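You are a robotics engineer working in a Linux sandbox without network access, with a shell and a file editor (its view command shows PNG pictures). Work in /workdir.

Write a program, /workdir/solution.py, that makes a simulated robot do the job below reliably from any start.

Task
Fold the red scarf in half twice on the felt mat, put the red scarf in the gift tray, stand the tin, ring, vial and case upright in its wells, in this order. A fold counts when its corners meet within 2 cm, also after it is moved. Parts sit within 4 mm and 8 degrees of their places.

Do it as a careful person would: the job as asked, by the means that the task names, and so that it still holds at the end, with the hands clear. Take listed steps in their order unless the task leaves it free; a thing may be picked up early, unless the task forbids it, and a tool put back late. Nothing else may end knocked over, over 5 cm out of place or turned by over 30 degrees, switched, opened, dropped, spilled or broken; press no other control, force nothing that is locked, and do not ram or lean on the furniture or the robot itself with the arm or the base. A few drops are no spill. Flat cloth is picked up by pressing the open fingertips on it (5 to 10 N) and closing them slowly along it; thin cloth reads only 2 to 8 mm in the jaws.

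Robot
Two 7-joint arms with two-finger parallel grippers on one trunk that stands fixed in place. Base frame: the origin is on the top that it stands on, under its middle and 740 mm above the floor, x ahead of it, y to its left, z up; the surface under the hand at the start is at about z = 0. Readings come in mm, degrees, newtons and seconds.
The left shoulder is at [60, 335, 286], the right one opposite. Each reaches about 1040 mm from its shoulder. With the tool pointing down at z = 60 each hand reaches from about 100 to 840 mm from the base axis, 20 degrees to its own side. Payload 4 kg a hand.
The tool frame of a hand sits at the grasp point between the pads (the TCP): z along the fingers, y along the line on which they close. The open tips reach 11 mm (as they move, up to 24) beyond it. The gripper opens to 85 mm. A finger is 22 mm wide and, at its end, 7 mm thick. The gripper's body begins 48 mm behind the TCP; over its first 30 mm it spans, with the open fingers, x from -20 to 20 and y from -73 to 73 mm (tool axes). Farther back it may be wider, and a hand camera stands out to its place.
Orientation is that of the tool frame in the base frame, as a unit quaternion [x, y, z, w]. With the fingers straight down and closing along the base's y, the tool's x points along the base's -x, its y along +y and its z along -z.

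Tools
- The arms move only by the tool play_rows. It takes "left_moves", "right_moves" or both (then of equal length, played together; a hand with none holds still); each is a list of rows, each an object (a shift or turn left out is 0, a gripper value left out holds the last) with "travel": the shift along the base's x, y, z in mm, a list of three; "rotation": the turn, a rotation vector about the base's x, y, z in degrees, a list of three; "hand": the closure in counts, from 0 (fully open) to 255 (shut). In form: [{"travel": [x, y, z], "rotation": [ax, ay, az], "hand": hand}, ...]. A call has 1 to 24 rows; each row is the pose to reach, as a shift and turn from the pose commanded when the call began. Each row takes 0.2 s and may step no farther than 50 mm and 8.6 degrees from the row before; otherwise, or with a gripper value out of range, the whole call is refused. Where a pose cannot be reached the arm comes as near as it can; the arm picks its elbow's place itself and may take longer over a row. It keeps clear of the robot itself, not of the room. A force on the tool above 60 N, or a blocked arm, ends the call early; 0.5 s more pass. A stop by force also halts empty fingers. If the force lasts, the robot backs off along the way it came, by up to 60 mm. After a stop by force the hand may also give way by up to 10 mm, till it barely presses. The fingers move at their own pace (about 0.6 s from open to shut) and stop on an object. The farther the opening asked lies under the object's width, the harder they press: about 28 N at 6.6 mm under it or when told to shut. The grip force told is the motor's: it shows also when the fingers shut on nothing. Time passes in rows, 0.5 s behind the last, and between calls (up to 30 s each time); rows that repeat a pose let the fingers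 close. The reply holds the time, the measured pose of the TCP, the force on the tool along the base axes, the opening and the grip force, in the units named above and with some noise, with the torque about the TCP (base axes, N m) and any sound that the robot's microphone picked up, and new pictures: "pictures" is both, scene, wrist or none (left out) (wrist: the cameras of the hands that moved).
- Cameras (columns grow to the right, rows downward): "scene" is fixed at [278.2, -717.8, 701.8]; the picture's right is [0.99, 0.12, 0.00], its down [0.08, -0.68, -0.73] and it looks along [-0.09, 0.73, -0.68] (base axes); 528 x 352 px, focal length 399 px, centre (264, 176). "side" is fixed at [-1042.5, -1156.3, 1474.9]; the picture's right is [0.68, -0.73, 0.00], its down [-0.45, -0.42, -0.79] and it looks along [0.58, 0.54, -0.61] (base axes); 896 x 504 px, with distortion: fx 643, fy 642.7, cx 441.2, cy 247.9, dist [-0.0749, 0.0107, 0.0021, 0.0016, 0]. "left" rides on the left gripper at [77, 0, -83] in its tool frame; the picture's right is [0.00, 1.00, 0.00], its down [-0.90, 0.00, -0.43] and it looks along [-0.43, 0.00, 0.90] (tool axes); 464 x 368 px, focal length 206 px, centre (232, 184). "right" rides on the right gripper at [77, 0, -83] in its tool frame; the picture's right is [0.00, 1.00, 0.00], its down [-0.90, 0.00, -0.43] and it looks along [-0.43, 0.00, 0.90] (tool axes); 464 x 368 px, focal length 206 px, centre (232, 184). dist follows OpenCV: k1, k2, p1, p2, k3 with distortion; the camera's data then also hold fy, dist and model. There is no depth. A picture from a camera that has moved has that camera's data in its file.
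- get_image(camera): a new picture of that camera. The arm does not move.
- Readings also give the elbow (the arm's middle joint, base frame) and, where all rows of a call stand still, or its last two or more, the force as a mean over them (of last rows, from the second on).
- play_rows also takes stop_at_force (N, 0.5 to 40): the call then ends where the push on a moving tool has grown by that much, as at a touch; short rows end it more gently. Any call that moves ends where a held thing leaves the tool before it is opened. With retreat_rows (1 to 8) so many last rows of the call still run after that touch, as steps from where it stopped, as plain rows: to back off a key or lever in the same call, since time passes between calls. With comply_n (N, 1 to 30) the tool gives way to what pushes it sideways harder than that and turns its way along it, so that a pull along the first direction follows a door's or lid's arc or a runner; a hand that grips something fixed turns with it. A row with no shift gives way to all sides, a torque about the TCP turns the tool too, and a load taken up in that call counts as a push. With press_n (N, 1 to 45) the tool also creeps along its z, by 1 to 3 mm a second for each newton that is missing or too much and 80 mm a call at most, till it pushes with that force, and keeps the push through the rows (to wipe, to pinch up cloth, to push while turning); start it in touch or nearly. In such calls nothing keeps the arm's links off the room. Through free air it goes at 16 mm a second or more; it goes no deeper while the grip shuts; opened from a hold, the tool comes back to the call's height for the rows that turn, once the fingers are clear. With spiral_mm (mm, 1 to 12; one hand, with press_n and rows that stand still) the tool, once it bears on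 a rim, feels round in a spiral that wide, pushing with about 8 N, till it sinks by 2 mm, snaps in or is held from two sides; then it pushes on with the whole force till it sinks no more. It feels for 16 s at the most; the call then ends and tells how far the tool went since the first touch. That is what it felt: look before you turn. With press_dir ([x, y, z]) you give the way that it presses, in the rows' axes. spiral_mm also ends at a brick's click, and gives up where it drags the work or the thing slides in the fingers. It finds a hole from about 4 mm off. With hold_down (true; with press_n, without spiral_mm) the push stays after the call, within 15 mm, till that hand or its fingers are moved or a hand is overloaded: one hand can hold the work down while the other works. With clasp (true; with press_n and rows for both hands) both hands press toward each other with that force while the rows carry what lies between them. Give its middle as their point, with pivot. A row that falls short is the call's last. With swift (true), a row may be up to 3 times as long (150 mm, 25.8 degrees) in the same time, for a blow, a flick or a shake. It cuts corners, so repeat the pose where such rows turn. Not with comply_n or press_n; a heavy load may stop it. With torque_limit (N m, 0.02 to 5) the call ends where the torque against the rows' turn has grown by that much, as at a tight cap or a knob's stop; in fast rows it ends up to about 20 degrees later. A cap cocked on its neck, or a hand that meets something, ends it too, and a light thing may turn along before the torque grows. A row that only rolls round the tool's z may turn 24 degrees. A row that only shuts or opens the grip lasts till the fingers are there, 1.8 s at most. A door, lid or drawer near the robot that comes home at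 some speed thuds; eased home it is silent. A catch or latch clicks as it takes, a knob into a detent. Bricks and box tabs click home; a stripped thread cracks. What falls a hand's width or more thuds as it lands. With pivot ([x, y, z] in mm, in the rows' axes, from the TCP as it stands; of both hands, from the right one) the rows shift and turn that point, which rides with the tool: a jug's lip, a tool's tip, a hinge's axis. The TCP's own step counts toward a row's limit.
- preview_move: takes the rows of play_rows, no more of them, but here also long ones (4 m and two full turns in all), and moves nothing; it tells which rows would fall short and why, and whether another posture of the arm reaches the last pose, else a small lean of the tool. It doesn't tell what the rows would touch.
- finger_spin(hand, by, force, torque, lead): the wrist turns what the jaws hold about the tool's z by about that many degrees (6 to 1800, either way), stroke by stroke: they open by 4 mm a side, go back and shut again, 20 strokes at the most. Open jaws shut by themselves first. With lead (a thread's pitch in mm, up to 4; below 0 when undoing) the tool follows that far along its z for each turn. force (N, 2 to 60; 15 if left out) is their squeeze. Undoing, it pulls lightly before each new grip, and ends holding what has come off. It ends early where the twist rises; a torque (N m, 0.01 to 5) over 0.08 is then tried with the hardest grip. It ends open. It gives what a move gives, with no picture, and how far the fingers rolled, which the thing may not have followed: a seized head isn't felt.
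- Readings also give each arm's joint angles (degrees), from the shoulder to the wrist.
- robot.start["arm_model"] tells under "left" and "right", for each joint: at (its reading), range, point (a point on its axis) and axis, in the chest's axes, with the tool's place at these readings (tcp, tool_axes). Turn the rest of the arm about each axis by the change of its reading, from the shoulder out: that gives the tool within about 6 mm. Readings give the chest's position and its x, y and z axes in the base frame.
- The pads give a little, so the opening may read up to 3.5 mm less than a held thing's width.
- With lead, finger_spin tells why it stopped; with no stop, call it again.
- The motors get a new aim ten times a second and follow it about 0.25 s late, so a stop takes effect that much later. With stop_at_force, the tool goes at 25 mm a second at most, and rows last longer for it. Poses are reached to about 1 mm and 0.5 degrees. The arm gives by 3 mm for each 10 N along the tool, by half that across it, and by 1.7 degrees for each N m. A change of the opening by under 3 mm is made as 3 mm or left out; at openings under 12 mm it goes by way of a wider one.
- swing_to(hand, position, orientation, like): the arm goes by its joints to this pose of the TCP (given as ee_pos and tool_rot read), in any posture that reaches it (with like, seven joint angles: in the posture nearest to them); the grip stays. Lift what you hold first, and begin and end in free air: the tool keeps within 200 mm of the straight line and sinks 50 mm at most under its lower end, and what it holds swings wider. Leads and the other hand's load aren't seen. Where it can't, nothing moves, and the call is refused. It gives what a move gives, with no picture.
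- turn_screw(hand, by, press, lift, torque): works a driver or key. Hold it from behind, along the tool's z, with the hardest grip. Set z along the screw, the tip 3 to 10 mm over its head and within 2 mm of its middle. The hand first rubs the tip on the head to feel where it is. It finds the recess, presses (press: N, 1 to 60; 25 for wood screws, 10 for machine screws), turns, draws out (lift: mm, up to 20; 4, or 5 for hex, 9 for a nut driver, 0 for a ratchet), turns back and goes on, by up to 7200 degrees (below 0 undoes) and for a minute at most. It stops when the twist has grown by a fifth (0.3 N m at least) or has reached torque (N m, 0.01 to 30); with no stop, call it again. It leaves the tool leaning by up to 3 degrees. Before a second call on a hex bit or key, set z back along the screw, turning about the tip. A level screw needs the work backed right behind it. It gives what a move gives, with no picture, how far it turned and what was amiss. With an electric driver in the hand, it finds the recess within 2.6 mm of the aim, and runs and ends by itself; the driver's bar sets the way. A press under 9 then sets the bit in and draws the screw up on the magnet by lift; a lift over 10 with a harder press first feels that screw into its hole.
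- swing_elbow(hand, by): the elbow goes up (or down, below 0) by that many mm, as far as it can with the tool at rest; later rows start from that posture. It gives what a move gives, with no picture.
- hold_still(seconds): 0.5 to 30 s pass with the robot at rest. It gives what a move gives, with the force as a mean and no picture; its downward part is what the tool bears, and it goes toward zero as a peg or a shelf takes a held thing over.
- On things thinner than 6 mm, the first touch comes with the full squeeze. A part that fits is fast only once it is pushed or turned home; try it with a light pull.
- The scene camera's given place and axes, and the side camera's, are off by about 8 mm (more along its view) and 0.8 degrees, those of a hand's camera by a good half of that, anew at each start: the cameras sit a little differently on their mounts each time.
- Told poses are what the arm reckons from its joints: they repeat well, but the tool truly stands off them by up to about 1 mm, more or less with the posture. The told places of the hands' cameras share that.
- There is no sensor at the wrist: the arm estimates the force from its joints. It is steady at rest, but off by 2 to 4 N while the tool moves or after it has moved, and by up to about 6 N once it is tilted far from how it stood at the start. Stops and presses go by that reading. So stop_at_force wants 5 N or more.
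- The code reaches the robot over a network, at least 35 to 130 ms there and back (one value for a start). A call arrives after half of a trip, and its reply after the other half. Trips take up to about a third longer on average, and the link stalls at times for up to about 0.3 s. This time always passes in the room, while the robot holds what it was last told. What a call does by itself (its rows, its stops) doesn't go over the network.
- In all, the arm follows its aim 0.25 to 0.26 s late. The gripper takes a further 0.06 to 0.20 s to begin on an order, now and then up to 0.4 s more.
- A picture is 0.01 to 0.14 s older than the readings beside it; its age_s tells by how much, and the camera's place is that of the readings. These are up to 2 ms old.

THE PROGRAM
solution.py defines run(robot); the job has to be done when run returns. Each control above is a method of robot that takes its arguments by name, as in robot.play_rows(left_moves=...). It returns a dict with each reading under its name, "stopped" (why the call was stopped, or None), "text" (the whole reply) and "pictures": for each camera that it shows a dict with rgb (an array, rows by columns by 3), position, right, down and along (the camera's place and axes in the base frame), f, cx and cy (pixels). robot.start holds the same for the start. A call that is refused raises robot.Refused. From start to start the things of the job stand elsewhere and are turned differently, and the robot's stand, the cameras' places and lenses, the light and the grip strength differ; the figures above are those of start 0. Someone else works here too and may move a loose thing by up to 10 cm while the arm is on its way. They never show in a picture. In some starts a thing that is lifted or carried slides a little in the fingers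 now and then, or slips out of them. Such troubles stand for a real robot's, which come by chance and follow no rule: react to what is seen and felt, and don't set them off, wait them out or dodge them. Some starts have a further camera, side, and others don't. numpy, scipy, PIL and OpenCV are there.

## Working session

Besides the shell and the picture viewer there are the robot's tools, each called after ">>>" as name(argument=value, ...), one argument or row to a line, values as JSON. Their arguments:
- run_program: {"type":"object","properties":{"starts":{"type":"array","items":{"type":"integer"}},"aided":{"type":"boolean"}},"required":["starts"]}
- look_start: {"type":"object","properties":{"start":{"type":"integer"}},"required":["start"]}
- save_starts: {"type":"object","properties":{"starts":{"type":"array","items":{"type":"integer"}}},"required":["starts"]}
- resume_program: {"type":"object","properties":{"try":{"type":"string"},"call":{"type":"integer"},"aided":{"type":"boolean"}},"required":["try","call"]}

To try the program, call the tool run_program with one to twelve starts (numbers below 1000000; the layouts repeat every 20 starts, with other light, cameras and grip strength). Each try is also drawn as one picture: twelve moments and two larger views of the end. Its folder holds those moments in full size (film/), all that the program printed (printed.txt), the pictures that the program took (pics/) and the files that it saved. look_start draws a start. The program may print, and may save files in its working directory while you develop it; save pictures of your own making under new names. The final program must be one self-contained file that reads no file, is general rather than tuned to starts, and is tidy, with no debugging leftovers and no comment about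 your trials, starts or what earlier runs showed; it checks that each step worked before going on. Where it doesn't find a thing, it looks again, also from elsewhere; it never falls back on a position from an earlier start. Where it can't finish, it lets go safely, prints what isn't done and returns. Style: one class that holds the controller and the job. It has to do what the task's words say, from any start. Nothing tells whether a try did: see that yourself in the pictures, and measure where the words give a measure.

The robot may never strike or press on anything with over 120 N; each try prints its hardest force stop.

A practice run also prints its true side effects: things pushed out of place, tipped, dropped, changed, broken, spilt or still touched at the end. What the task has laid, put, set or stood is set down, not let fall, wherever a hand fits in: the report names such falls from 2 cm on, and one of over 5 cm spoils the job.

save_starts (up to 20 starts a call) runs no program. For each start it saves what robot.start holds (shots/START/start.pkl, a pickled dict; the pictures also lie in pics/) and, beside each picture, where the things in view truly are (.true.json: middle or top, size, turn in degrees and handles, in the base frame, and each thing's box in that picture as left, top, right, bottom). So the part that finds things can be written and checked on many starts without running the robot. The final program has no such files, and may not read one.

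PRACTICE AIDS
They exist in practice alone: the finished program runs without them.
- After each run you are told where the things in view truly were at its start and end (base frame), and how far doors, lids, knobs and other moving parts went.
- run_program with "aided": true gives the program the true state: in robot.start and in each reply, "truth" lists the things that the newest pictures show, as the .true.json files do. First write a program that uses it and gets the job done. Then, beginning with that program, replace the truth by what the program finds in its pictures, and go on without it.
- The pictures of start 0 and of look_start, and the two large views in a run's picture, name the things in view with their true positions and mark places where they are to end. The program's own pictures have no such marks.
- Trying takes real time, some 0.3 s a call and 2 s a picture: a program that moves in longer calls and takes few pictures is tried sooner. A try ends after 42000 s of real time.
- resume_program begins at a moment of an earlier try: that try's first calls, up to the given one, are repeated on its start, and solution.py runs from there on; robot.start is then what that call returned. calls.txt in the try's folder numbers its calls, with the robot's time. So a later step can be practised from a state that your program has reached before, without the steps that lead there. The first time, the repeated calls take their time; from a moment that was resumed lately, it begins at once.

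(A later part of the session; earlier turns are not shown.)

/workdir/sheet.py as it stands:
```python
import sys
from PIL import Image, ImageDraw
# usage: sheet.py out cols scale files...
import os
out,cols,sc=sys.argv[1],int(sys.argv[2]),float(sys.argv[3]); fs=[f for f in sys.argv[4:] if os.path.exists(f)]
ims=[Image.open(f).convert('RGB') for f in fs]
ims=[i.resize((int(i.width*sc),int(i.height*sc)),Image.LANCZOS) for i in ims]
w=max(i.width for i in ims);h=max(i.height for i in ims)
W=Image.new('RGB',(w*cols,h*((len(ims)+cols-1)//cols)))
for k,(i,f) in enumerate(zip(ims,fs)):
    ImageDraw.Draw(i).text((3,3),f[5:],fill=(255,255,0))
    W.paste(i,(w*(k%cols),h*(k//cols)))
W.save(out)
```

```bash
cd /workdir; cat sp.py; for c in "[[377.0, -425.0, 4.0], [365.0, -418.0, 4.0], [364.0, -428.0, 5.0], [371.0, -423.0, 4.0]]" "[[366.0, -125.0, 8.0], [366.0, -114.0, 4.0], [366.0, -119.0, 5.0], [360.0, -124.0, 5.0]]" "[[368.0, -519.0, 6.0], [356.0, -518.0, 4.0], [355.0, -524.0, 5.0], [355.0, -524.0, 5.0]]" "[[377.0, -129.0, 6.0], [364.0, -119.0, 4.0], [364.0, -127.0, 5.0], [369.0, -128.0, 5.0]]" "[[369.0, -113.0, 6.0], [372.0, -113.0, 4.0], [368.0, -121.0, 5.0], [364.0, -121.0, 5.0]]" "[[328.0, -561.0, 6.0], [321.0, -567.0, 4.0], [323.0, -570.0, 5.0], [326.0, -557.0, 5.0]]" "[[376.0, -116.0, 6.0], [373.0, -107.0, 4.0], [372.0, -112.0, 5.0], [371.0, -114.0, 6.0]]" "[[365.0, -419.0, 7.0], [370.0, -413.0, 5.0], [358.0, -426.0, 5.0], [365.0, -416.0, 5.0]]" "[[314.0, -465.0, 6.0], [322.0, -457.0, 4.0], [319.0, -463.0, 5.0], [312.0, -465.0, 5.0]]" "[[367.0, -422.0, 6.0], [373.0, -412.0, 5.0], [361.0, -425.0, 5.0], [363.0, -422.0, 5.0]]" "[[369.0, -418.0, 6.0], [373.0, -407.0, 5.0], [367.0, -419.0, 5.0], [360.0, -421.0, 5.0]]" "[[320.0, -474.0, 5.0], [326.0, -463.0, 4.0], [318.0, -472.0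, 5.0], [319.0, -468.0, 5.0]]"; do python3 sp.py "$c"; done; ls runs/229_start1048; sed -n 125,200p runs/229_start1048/calls.txt | cut -c1-200
```

```text
import sys,json,numpy as np
for a in sys.argv[1:]:
    C=np.array(json.loads(a),float); D=np.linalg.norm(C[:,None]-C,axis=2); print(round(D.max(),1),'pairs',round(max(D[0,1],D[1,2],D[2,3],D[0,3]),1),'xy',round(np.linalg.norm((C[:,None]-C)[...,:2],axis=2).max(),1))
13.9 pairs 13.9 xy 13.9
11.7 pairs 11.7 xy 11.7
14.0 pairs 14.0 xy 13.9
16.5 pairs 16.5 xy 16.4
11.4 pairs 9.5 xy 11.3
13.3 pairs 13.3 xy 13.3
9.7 pairs 9.7 xy 9.5
17.7 pairs 17.7 xy 17.7
12.8 pairs 11.5 xy 12.8
17.7 pairs 17.7 xy 17.7
19.1 pairs 13.4 xy 19.1
12.6 pairs 12.6 xy 12.5
calls.txt
film
film.png
pics
printed.txt
solution.py
125 238.6 s play_rows
126 239.6 s play_rows
127 242.7 s play_rows
128 243.5 s play_rows
129 244.7 s play_rows
130 245.5 s play_rows
131 246.4 s play_rows
132 249.0 s play_rows
133 250.5 s play_rows
134 252.1 s play_rows
135 253.4 s play_rows
136 254.4 s play_rows
137 255.6 s play_rows
138 256.5 s play_rows
139 257.3 s play_rows
140 259.4 s play_rows
141 260.2 s play_rows
142 263.4 s play_rows
143 264.1 s play_rows
144 265.2 s play_rows
145 268.4 s play_rows
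146 269.1 s play_rows
147 270.3 s play_rows
148 271.1 s play_rows
149 272.1 s play_rows
150 274.7 s play_rows
151 276.3 s play_rows
152 277.6 s play_rows
153 278.4 s play_rows
154 283.9 s play_rows
155 284.8 s play_rows
156 285.8 s play_rows
157 287.0 s play_rows
158 287.8 s play_rows
159 290.9 s play_rows
160 291.7 s play_rows
161 294.9 s play_rows
162 295.6 s play_rows
163 296.8 s play_rows
164 301.6 s play_rows
165 302.4 s play_rows
166 303.2 s play_rows
167 307.8 s play_rows
168 308.6 s play_rows
169 310.3 s play_rows
170 311.2 s play_rows
171 313.3 s play_rows
172 314.0 s play_rows
173 317.6 s play_rows
174 318.4 s play_rows
175 321.5 s play_rows
176 322.2 s play_rows
177 327.7 s play_rows
178 329.2 s play_rows
179 330.7 s play_rows
180 333.9 s play_rows
181 334.6 s play_rows
182 336.1 s play_rows
183 336.9 s play_rows
184 339.1 s play_rows
185 339.9 s play_rows
186 343.6 s play_rows
187 344.4 s play_rows
188 347.1 s play_rows
189 347.9 s play_rows
190 352.3 s play_rows
191 353.1 s play_rows
192 356.1 s play_rows
193 357.0 s play_rows
194 358.6 s play_rows
195 362.5 s play_rows
196 363.3 s play_rows
197 364.9 s play_rows
198 365.7 s play_rows
199 367.7 s play_rows
200 368.5 s play_rows
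```

View /workdir/runs/229_start1048/film.png

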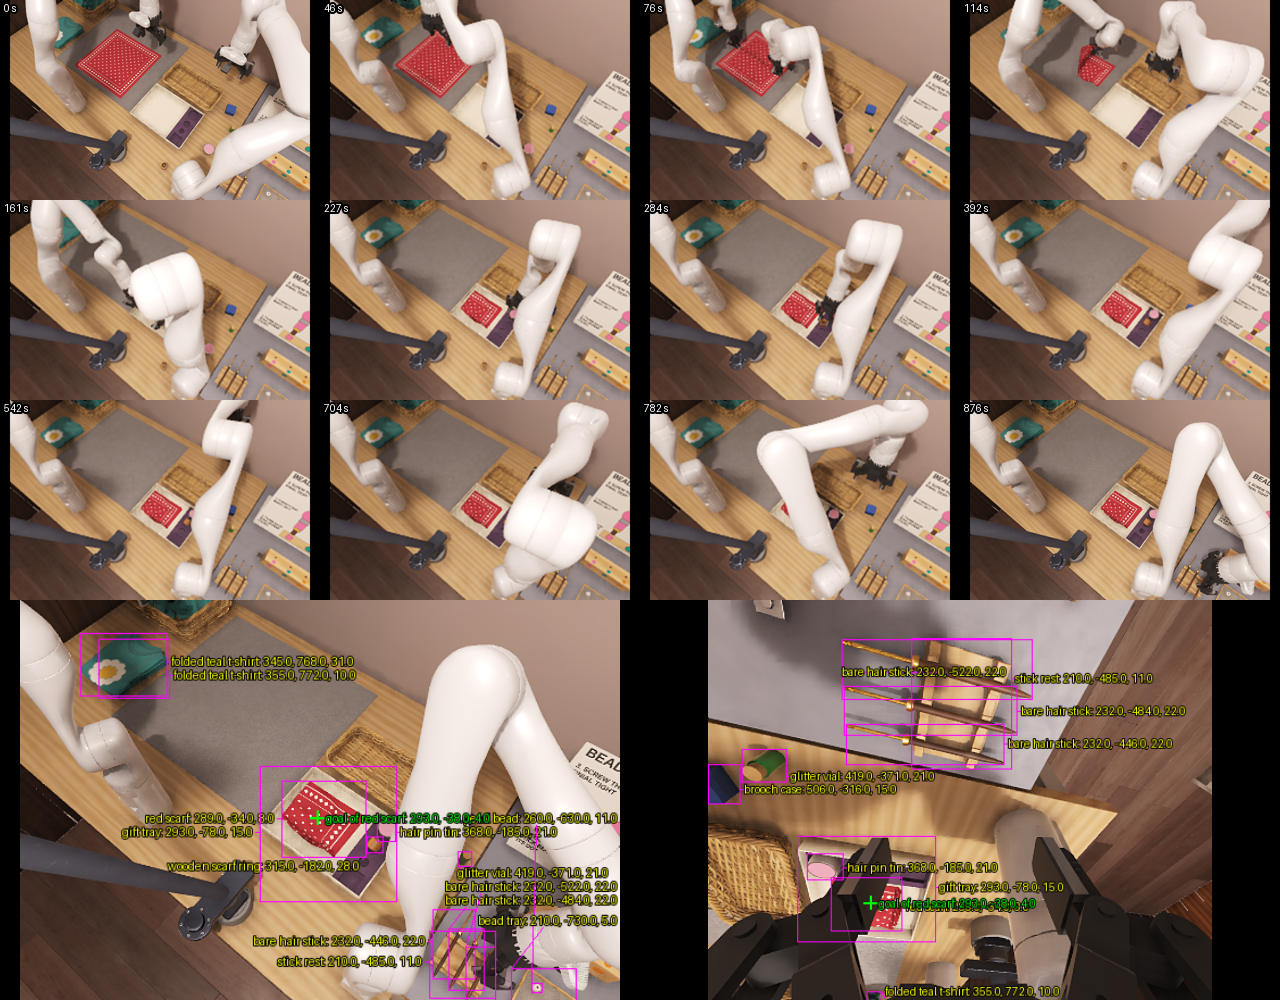

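```bash
cd /workdir; ls runs/229_start1048/pics | grep png | sed -n 20,60p | tr '\n' ' '
```

```text
083_right.png 093_right.png 106_right.png 119_right.png 121_right.png 124_right.png 127_right.png 129_right.png 132_right.png 134_right.png 140_right.png 143_right.png 151_right.png 153_right.png 157_right.png 159_right.png 164_right.png 171_right.png 173_right.png 177_right.png 179_right.png 184_right.png 192_right.png 194_right.png 198_right.png 201_right.png 203_right.png 205_right.png 208_right.png 210_right.png 212_right.png 215_right.png 218_right.png 220_right.png 222_right.png 224_right.png 227_right.png 229_right.png 232_right.png 234_right.png 236_right.png 
```

```bash
cd /workdir; P=runs/229_start1048/pics; python3 sheet.py s.png 4 0.9 $P/140_right.png $P/143_right.png $P/151_right.png $P/153_right.png $P/157_right.png $P/159_right.png $P/164_right.png $P/171_right.png $P/173_right.png $P/177_right.png $P/179_right.png $P/184_right.png; ls $P | grep -v png | sed -n 30,34p; cat $P/151_right.json
```

```text
140_right.json
143_right.json
151_right.json
153_right.json
157_right.json
{"position": [304.0, -108.3, 212.5], "right": [1.0, -0.0066, 0.0027], "down": [-0.0072, -0.9011, 0.4336], "along": [-0.0005, -0.4336, -0.9011], "f": 206.0, "cx": 232.0, "cy": 184.0, "age_s": 0.036}
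```

View /workdir/s.png

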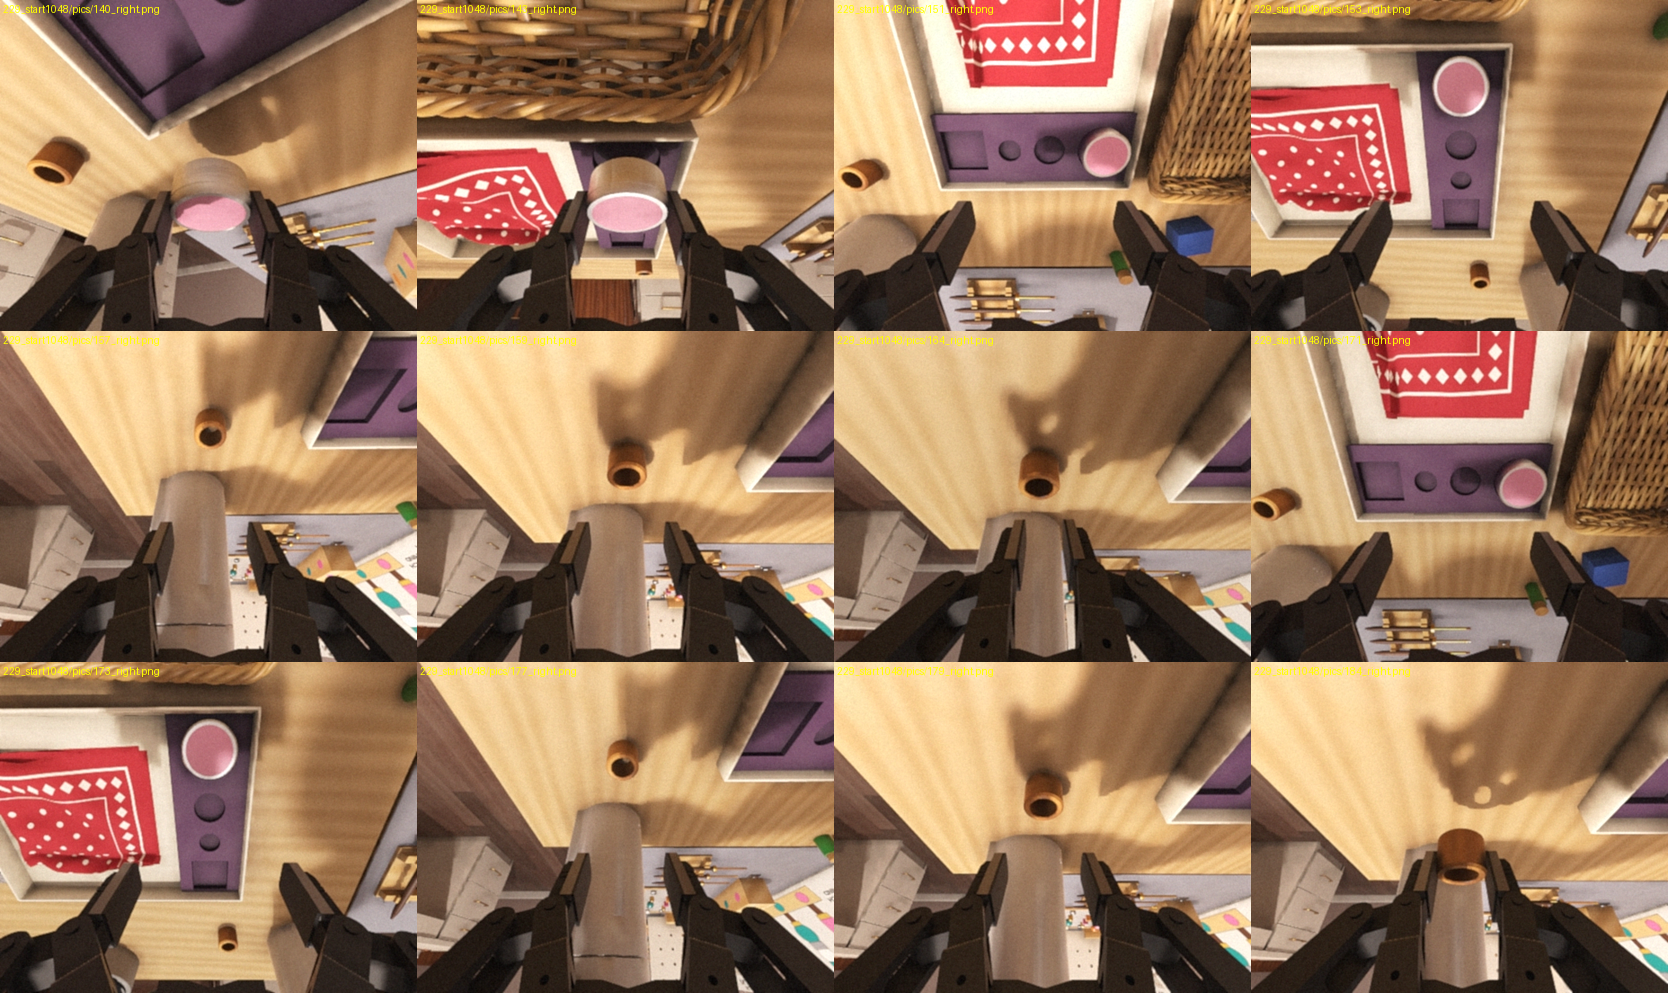

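```bash
cd /workdir; P=runs/229_start1048/pics; python3 sheet.py s.png 3 1.2 $P/184_right.png $P/192_right.png $P/194_right.png $P/198_right.png $P/201_right.png $P/203_right.png; sed -n 180,200p runs/229_start1048/calls.txt; for k in 159 164 179 184; do cat $P/${k}_right.json; echo; done; cat dev/p1_motion.py | sed -n 1,140p
```

```text
180 333.9 s play_rows
181 334.6 s play_rows
182 336.1 s play_rows
183 336.9 s play_rows
184 339.1 s play_rows
185 339.9 s play_rows
186 343.6 s play_rows
187 344.4 s play_rows
188 347.1 s play_rows
189 347.9 s play_rows
190 352.3 s play_rows
191 353.1 s play_rows
192 356.1 s play_rows
193 357.0 s play_rows
194 358.6 s play_rows
195 362.5 s play_rows
196 363.3 s play_rows
197 364.9 s play_rows
198 365.7 s play_rows
199 367.7 s play_rows
200 368.5 s play_rows
{"position": [86.3, -102.8, 129.5], "right": [1.0, -0.0026, -0.003], "down": [0.0007, -0.6077, 0.7942], "along": [-0.0039, -0.7942, -0.6076], "f": 206.0, "cx": 232.0, "cy": 184.0, "age_s": 0.023}
{"position": [86.2, -101.8, 119.2], "right": [1.0, -0.0036, -0.0008], "down": [-0.0016, -0.6084, 0.7936], "along": [-0.0035, -0.7936, -0.6085], "f": 206.0, "cx": 232.0, "cy": 184.0, "age_s": 0.042}
{"position": [81.9, -102.0, 129.6], "right": [1.0, 0.0029, -0.0004], "down": [0.0021, -0.6058, 0.7957], "along": [0.0022, -0.7957, -0.6058], "f": 206.0, "cx": 232.0, "cy": 184.0, "age_s": 0.031}
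{"position": [81.8, -102.2, 118.7], "right": [1.0, -0.0014, -0.001], "down": [-0.0, -0.6079, 0.794], "along": [-0.0018, -0.794, -0.6079], "f": 206.0, "cx": 232.0, "cy": 184.0, "age_s": 0.022}
    # ------------------------------------------------------------------ readings and kinematics

    def call(self, name, **args):
        self.now = getattr(self.robot, name)(**args)
        return self.now

    def pos(self, side):
        return np.array(self.now[side + "_ee_pos"], float)

    def ori(self, side):
        return Rot.from_quat(self.now[side + "_tool_rot"])

    def width(self, side):
        return float(self.now[side + "_width"])

    @staticmethod
    def tool(yaw, tilt=0.0):
        return Rot.from_euler("z", yaw, degrees=True) * DOWN * Rot.from_euler("y", -tilt, degrees=True)

    @staticmethod
    def counts(width):
        return int(round(np.clip(255 * (1 - width / 85.0), 0, 255)))

    @staticmethod
    def tip(width):
        """How far the fingertips reach beyond the TCP at this opening."""
        return 24.0 - 13.0 * (width / 85.0) ** 2

    def wrist(self, side, pos, rot):
        """The wrist's centre, seen from the shoulder."""
        return pos - WRIST * rot.apply(UP) - self.shoulder[side]

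    def strain(self, side, pos, rot):
        """How far the wrist would be outside the room in which the arm works well."""
        reach = self.wrist(side, pos, rot)
        distance = np.linalg.norm(reach)
        return max(0.0, NEAR - distance, distance - FAR, 190.0 - np.linalg.norm(reach[:2]))

    def leaning(self, side, pos, yaw, toward=None):
        """The pose at pos that leans no more than its reach asks, along the arm or along the bearing given."""
        pos = np.array(pos, float)
        toward = self.bearing(pos - self.shoulder[side]) if toward is None else toward
        hinge = np.r_[self.heading(toward + 90), 0]
        turns = [Rot.from_rotvec(hinge * np.radians(lean)) * self.tool(yaw) for lean in sorted(range(-36, 37), key=abs)]
        return pos, min(turns, key=lambda rot: self.strain(side, pos, rot))

    def within(self, side, point, least, most):
        """The point, shifted along the arm until it lies between these distances from the shoulder."""
        out = point - self.shoulder[side][:2]
        return point + out * (np.clip(np.linalg.norm(out), least, most) / np.linalg.norm(out) - 1)

    def chain(self, side, joints):
        """TCP, tool axes, and a point and the axis of each joint."""
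        model = self.model[side]
        turn, shift = self.chest_axes, self.chest
        points, axes = np.empty((7, 3)), np.empty((7, 3))
        steps = Rot.from_rotvec(model["axis"] * np.radians(joints - model["at"])[:, None]).as_matrix()
        for i in range(7):
            points[i] = turn @ model["point"][i] + shift
            axes[i] = turn @ model["axis"][i]
            turn = turn @ steps[i]
            shift = points[i] - turn @ model["point"][i]
        return turn @ model["tcp"] + shift, turn @ model["tool_axes"].T, points, axes

    def posture(self, side, pos, rot):
        """Joint angles that reach a pose with the elbow up, or None."""
        model, goal = self.model[side], rot.as_matrix()
        low, high = model["range"].T + np.array([[1.5], [-1.5]])
        swivel = self.bearing(self.wrist(side, pos, rot)) * np.sign(model["axis"][0][2])
        joints = np.array([swivel, 25, 0, 100, 0, 55, 0])
        _, facing, _, axes = self.chain(side, joints)
        twist = Rot.from_matrix(goal @ facing.T).as_quat()
        joints[6] = (np.degrees(2 * np.arctan2(twist[:3] @ axes[6], twist[3])) + 180) % 360 - 180
        for step in range(60):
            joints = np.clip(joints, low, high)
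            tcp, facing, points, axes = self.chain(side, joints)
            error = np.r_[(pos - tcp) / 300.0, Rot.from_matrix(goal @ facing.T).as_rotvec()]
            if step > 5 and np.abs(error).max() < 2e-3:
                return joints
            jacobian = np.vstack([np.cross(axes, tcp - points).T / 300.0, axes.T])
            inverse = jacobian.T @ np.linalg.inv(jacobian @ jacobian.T + 2e-3 * np.eye(6))
            upright = -0.3 * np.radians(joints) * (np.arange(7) == 2) * (step < 25)
            change = inverse @ error + upright - inverse @ (jacobian @ upright)
            joints = joints + np.degrees(change * min(1.0, 0.4 / max(np.abs(change).max(), 1e-9)))
        return None

    def stance(self, side, pos, rot):
        """A pose as the wrist's radius and bearing about the shoulder, height, unwrapped yaw and the hand's lean."""
        reach = self.wrist(side, pos, rot)
        _, _, z, w = (DOWN.inv() * rot).as_quat()
        bearing = self.bearing(reach)
        yaw = bearing + (-np.degrees(2 * np.arctan2(z, w)) - bearing) % 360
        lean = np.degrees((self.tool(yaw).inv() * rot).as_rotvec())
        return np.r_[np.linalg.norm(reach[:2]), bearing, pos[2], yaw, lean[:2]]

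    def from_stance(self, side, stance):
        radius, bearing, z, yaw = stance[:4]
        rot = self.tool(yaw) * Rot.from_rotvec(np.radians(np.r_[stance[4:], 0]))
        return np.r_[self.shoulder[side][:2] + radius * self.heading(bearing) + WRIST * rot.apply(UP)[:2], z], rot

    # ------------------------------------------------------------------ moving

    def rows(self, rows, **options):
        return self.call("play_rows", **{side + "_moves": r for side, r in rows.items()}, **options)

    def grip(self, sides, *widths):
        self.rows({side: [{"hand": self.counts(w)} for w in widths] for side in sides})

    def spaced(self, paths, step):
        """Rows of poses through the waypoints of each hand; a waypoint is a position or (position, rotation)."""
        last = {side: (self.pos(side), self.ori(side)) for side in paths}
        rows = []
        for waypoints in zip(*paths.values()):
            goal = {s: w if isinstance(w, tuple) else (w, last[s][1]) for s, w in zip(paths, waypoints)}
            legs = {s: (goal[s][0] - last[s][0], (goal[s][1] * last[s][1].inv()).as_rotvec()) for s in paths}
            count = max(1, *(int(np.ceil(max(np.linalg.norm(shift) / step, np.degrees(np.linalg.norm(turn)) / 8.0)))
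                             for shift, turn in legs.values()))
            rows += [{s: (last[s][0] + f * shift, Rot.from_rotvec(f * turn) * last[s][1])
                      for s, (shift, turn) in legs.items()} for f in np.arange(1, count + 1) / count]
            last = goal
        return rows

    def near(self, side, pos, rot, distance=6.0):
        return (np.linalg.norm(self.pos(side) - pos) < distance
                and np.degrees((rot * self.ori(side).inv()).magnitude()) < distance / 2)

    def follow(self, rows, grip=None, **options):
        """Plays rows of poses; tells whether the hands got through them."""
        hand = {} if grip is None else {"hand": self.counts(grip)}
        while rows:
            batch, rows = rows[:24], rows[24:]
            moves = {}
            for side in batch[0]:
                here, back = self.pos(side), self.ori(side).inv()
                moves[side] = [{"travel": (row[side][0] - here).tolist(),
                                "rotation": np.degrees((row[side][1] * back).as_rotvec()).tolist(), **hand}
                               for row in batch]
            if self.rows(moves, **options)["stopped"] or not all(self.near(s, *p, 8.0) for s, p in batch[-1].items()):
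                return False
            rows = rows and self.spaced({side: [row[side] for row in rows] for side in rows[0]}, 49.0)
```

View /workdir/s.png

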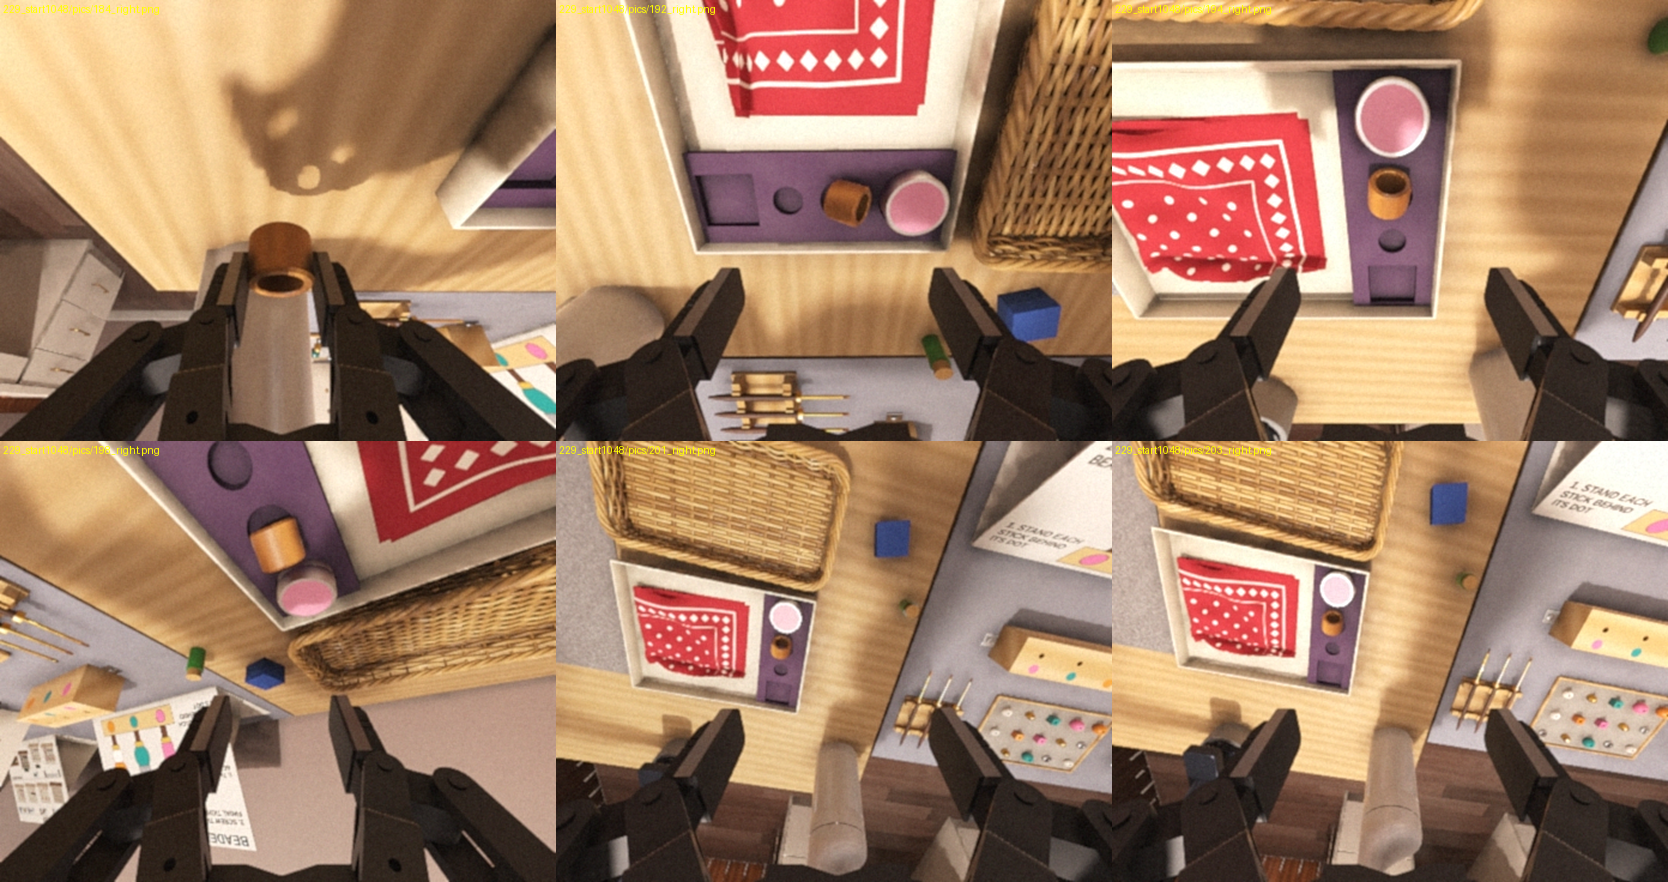

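```bash
cd /workdir; cat dev/wrap.py; for d in runs/*_start10[0-5]?; do echo -n "$(basename $d):$(wc -l < $d/calls.txt) "; done
```

```text
"""Logging subclass for practice runs; the truth is only written down, never used."""
import os,time,pickle,sys,traceback,numpy as np
from PIL import Image
import core
from core import *
_f=open('log.txt','w')
def log(*a): _f.write(' '.join(str(x) for x in a)+'\n'); _f.flush()
import re
START=int((re.findall(r'start(\d+)',os.getcwd()) or [0])[-1])
def ri(v): return str(np.round(np.array(v,float)).astype(int).tolist()).replace(' ','')
def r1(v): return str(np.round(np.array(v,float),1).tolist()).replace(' ','')
NAMES=dict(tin='hair pin tin',ring='wooden scarf ring',vial='glitter vial',case='brooch case')
SKIP={'call','rows','follow','move','press','grip','travel','round_shoulder','swing','rise','view_from','view_over','look','carry_cloth','carry','<listcomp>','<dictcomp>','<genexpr>'}
class W(Job):
    n=0
    def __init__(s,robot):
        super().__init__(robot); s.truth={}; s.note(robot.start); s.last={}
    def note(s,o):
        for x in o.get('truth',[]) or []: s.truth[x['name']+('_top' if 'top' in x else '')]=dict(x,n=s.n)
    def tag(s):
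        f=sys._getframe(2)
        while f.f_code.co_name in SKIP: f=f.f_back
        return f.f_code.co_name
    def call(s,name,**k):
        t=time.time(); s.n+=1; tag=s.tag()
        try: o=super().call(name,**k)
        except s.robot.Refused as e:
            log(f'[{s.n} {tag} {name}] REFUSED',e); raise
        line=f"[{s.n} {tag} {name.replace('play_rows','')}] r{time.time()-t:.0f} t={o.get('clock')}"
        for h in SIDES:
            if h+'_moves' in k or k.get('hand')==h: line+=f" {h[0]}{r1(o[h+'_ee_pos'])} F{ri(o[h+'_contact_force'])} w{o[h+'_width']} g{o[h+'_grip_force']:.0f} q{ri(o[h+'_joint angles'])}"
        s.note(o)
        for x in o.get('truth',[]) or []:
            if x['name']=='red scarf': d=f" S{ri(x['own_corners'])} top{x['top_z']:.0f} op{x['lies_open']}"
            elif x['name'] in NAMES.values() or (x['name']=='gift tray' and 'centre' in x): d=f" {x['name'].split()[-1]}{ri(x['centre'])}y{x['yaw']:.0f}t{x['tilt']:.0f}"
            else: continue
            if s.last.get(x['name'])!=d: line+=d; s.last[x['name']]=d
        log(line,*[l for l in o['text'].split('\n') if not l.startswith(('clock','left_','right_','chest','left joints allow','right joints allow','left mean','right mean','picture'))])
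        for cam,p in (o.get('pictures') or {}).items():
            f=f'v{s.n:03d}_{tag}_{cam}'; Image.fromarray(np.asarray(p['rgb'],np.uint8)).save(f+'.png')
            pickle.dump({**{a:b for a,b in p.items() if a!='rgb'},'ee':o.get(cam+'_ee_pos'),'rot':o.get(cam+'_tool_rot'),'w':o.get(cam+'_width'),'truth':s.truth,'mount':s.mount.get(cam),'cast':s.cast.get(cam),'insert':s.insert,'done':list(s.done),'handled':set(s.handled)},open(f+'.pkl','wb'))
        return o
    def corners(s): return np.array(s.truth['red scarf']['own_corners']) if 'red scarf' in s.truth else None
    def spread(s,name,ref=None):
        C=s.corners()
        if C is None: return
        t=s.truth['red scarf']; D=max(np.linalg.norm(C[i]-C[j]) for i in range(4) for j in range(i))
        log('R',name,ri(C[:,:2]-(C[:,:2].mean(0) if ref is None else ref)),'z',ri(C[:,2]),'max',round(D),'top',round(t['top_z']),'op',t['lies_open'])
    def study_scarf(s,side,views):
        super().study_scarf(side,views); log('R scarf',side,r1(s.scarf[side]),'mount',r1(s.mount[side]))
    def ridge(s,h,o):
        r=super().ridge(h,o); log('R ridge',h,round(r,1),s.width(h)); return r
    def pinch(s,spots,*a):
        log('R var',s.strength['left'],s.strength['right']); super().pinch(spots,*a); log('R pinch',[s.width(h) for h in spots],'g',[s.now[h+'_grip_force'] for h in spots])
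    def crease_ends(s,*a):
        r=super().crease_ends(*a); s.spread('flip '+ri(r['left']-r['right'])); return r
    def pat(s,*a):
        s.spread('laid'); super().pat(*a); s.look('right')
    def left_behind(s,*a):
        r=super().left_behind(*a); s.spread(f'lifted {r:.2f} w{s.width("left")},{s.width("right")}'); return r
    def rows(s,rows,**k):
        o=super().rows(rows,**k)
        if len(rows)==2 and s.held and not getattr(s,'hung',0) and s.pos('right')[2]>190 and s.width('right')<10: s.hung=1; s.spread('hung')
        return o
    def report_ahead(s,x): s.spread(f'ahead {x:.0f}')
    def report_bay(s,x,y): log('R bay',ri([x.min(),x.max(),y.min()-BAY,y.max()-BAY]))
    def cloth_only(s):
        try:
            s.survey(); O,a=s.fold_once(); s.fold_again(O,a); s.stow_scarf(O,a)
        except (RuntimeError,s.robot.Refused) as e: s.let_go(); print(e)
    def fold_once(s):
        O,a=super().fold_once(); C=s.corners()
        if C is not None: log('R lay1',ri(C[:,0]-O[0]),'d',ri((C[0]-C[3])[:2]),ri((C[1]-C[2])[:2]))
        return O,a
    def flip_shift(s,far,near,*a):
        r=super().flip_shift(far,near,*a); log('R seen',r1(far),r1(near),'shift',r1(r)); return r
    def stow_scarf(s,*a):
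        try: super().stow_scarf(*a)
        finally: s.spread('tray')
    def study_wells(s):
        v=super().study_wells(); tr=s.truth.get('gift tray'); out=[]
        for name in PARTS:
            t=s.truth.get(NAMES[name])
            if t and tr and name in s.handled: out.append(f"{name}{'+' if name in s.done else '-'}{ri(np.array(t['centre'])-np.r_[tr['centre'][:2]+s.turned([PARTS[name][2],-107],tr['yaw']+90),8+PARTS[name][1]/2])}t{t['tilt']:.0f}")
        log('R wells',r1(s.insert[[0,1,5]]),*out); return v
    def plan(s,name,*a):
        r=super().plan(name,*a); log('R plan',name,ri(a[0][:2]),ri(r)); return r
    def report(s,name,expected,pose,support):
        t=s.truth.get(NAMES[name])
        log('R',sys._getframe(1).f_code.co_name,name,'seen',r1((pose-expected)[:3]) if pose is not None else None,round(support,2),*(['true',r1(np.array(t['centre'])-[0,0,PARTS[name][1]/2]-expected[:3]),'tilt',t['tilt']] if t else []))
    def let_go(s):
        log('R FAIL',traceback.format_exc().strip().split('\n')[-1]); super().let_go()
    def parts_only(s):
        try:
            s.survey(); s.stand_parts()
            s.rise('right',220.)
        except (RuntimeError,s.robot.Refused) as e: s.let_go(); print(e)
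209_start1000:184 209_start1001:446 209_start1002:181 209_start1003:248 209_start1004:201 209_start1005:188 209_start1006:190 209_start1007:193 209_start1008:182 209_start1009:189 209_start1012:194 209_start1015:191 219_start1020:193 219_start1021:178 219_start1022:188 219_start1023:190 219_start1024:188 219_start1025:185 219_start1026:183 219_start1027:183 219_start1028:187 219_start1029:54 219_start1030:186 219_start1031:184 220_start1020:84 220_start1023:90 220_start1026:85 220_start1028:84 220_start1029:84 220_start1031:89 221_start1020:102 226_start1032:187 226_start1033:190 226_start1034:207 226_start1035:203 226_start1036:191 226_start1037:444 226_start1038:282 226_start1039:206 226_start1040:191 226_start1041:192 226_start1042:190 226_start1043:194 227_start1038:89 227_start1041:89 229_start1044:190 229_start1045:207 229_start1046:191 229_start1047:185 229_start1048:483 229_start1049:192 229_start1050:196 229_start1051:184 229_start1052:188 229_start1053:192 229_start1054:195 229_start1055:189 
```

```bash
cd /workdir; grep -o -H " \(tin\|ring\|vial\|case\)\[[-0-9,]*\]y[-0-9]*t\([2-9][0-9]\|1[0-9][0-9]\)\b" runs/*/log.txt | grep -v "runs/228" | awk -F: '{k=$1 substr($2,1,4); if(!(k in s)){s[k]=1; print}}' | head -40; echo; grep -c "" /dev/null; grep -H -i "left the\|slipped\|thud" runs/*/log.txt | grep -v "runs/228" | grep -i "pick\|stand\|seat" | cut -c1-60,150-420 | tail -30
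```

```text
runs/027_start0/log.txt: ring[310,-187,26]y-15t24
runs/027_start720/log.txt: vial[258,-176,27]y-141t67
runs/039_start760/log.txt: vial[258,-177,27]y-140t66
runs/039_start8/log.txt: vial[258,-180,26]y39t67
runs/057_start33/log.txt: ring[201,-571,13]y92t180
runs/148_start60/log.txt: tin[157,-216,15]y-38t177
runs/148_start71/log.txt: ring[120,-583,13]y95t180

0
runs/027_start0/log.txt:[121 seat ] r1 t=238.3 r[314.6,-184.ow 1 (right hand): the held thing left the tool; the commanded pose is now the measured one
runs/027_start4/log.txt:[91 seat ] r6 t=195.4 r[413.7,-513.6,4],[369,-258,7]] top47 op0.2 tin[445,-559,13]y147t0 tray[287,-376,15]y-91t0 stopped in row 7 (right hand): the held thing left the tool; the commanded pose is now the measured one
runs/027_start738/log.txt:[40 pick ] r1 t=85.4 r[373.4,-303. 3 (right hand): the held thing left the tool; the commanded pose is now the measured one
runs/027_start9/log.txt:[139 pick ] r1 t=271.3 r[465.9,-744.w 3 (right hand): the held thing left the tool; the commanded pose is now the measured one
runs/056_start9/log.txt:[114 pick ] r3 t=203.2 r[465.0,-745.eld thing left the tool; the commanded pose is now the measured one
runs/109_start51/log.txt:[133 pick ] r2 t=249.2 r[83.8,-558.w 4 (right hand): the held thing left the tool; the commanded pose is now the measured one
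runs/206_start160/log.txt:[109 seat ] r14 t=235.2 r[369.1,-1123,8],[214,-118,8]] top38 op0.21 tin[366,-186,25]y104t9 tray[293,-80,15]y-90t0 the right tool went since the first touch: [-4.0, -0.9, -3.7] stopped in row 3 (right hand): the held thing left the tool; the commanded pose is now the measured one
runs/206_start160/log.txt:[124 pick ] r2 t=256.9 r[193.0,-30w 1 (right hand): the held thing left the tool; the commanded pose is now the measured one
```

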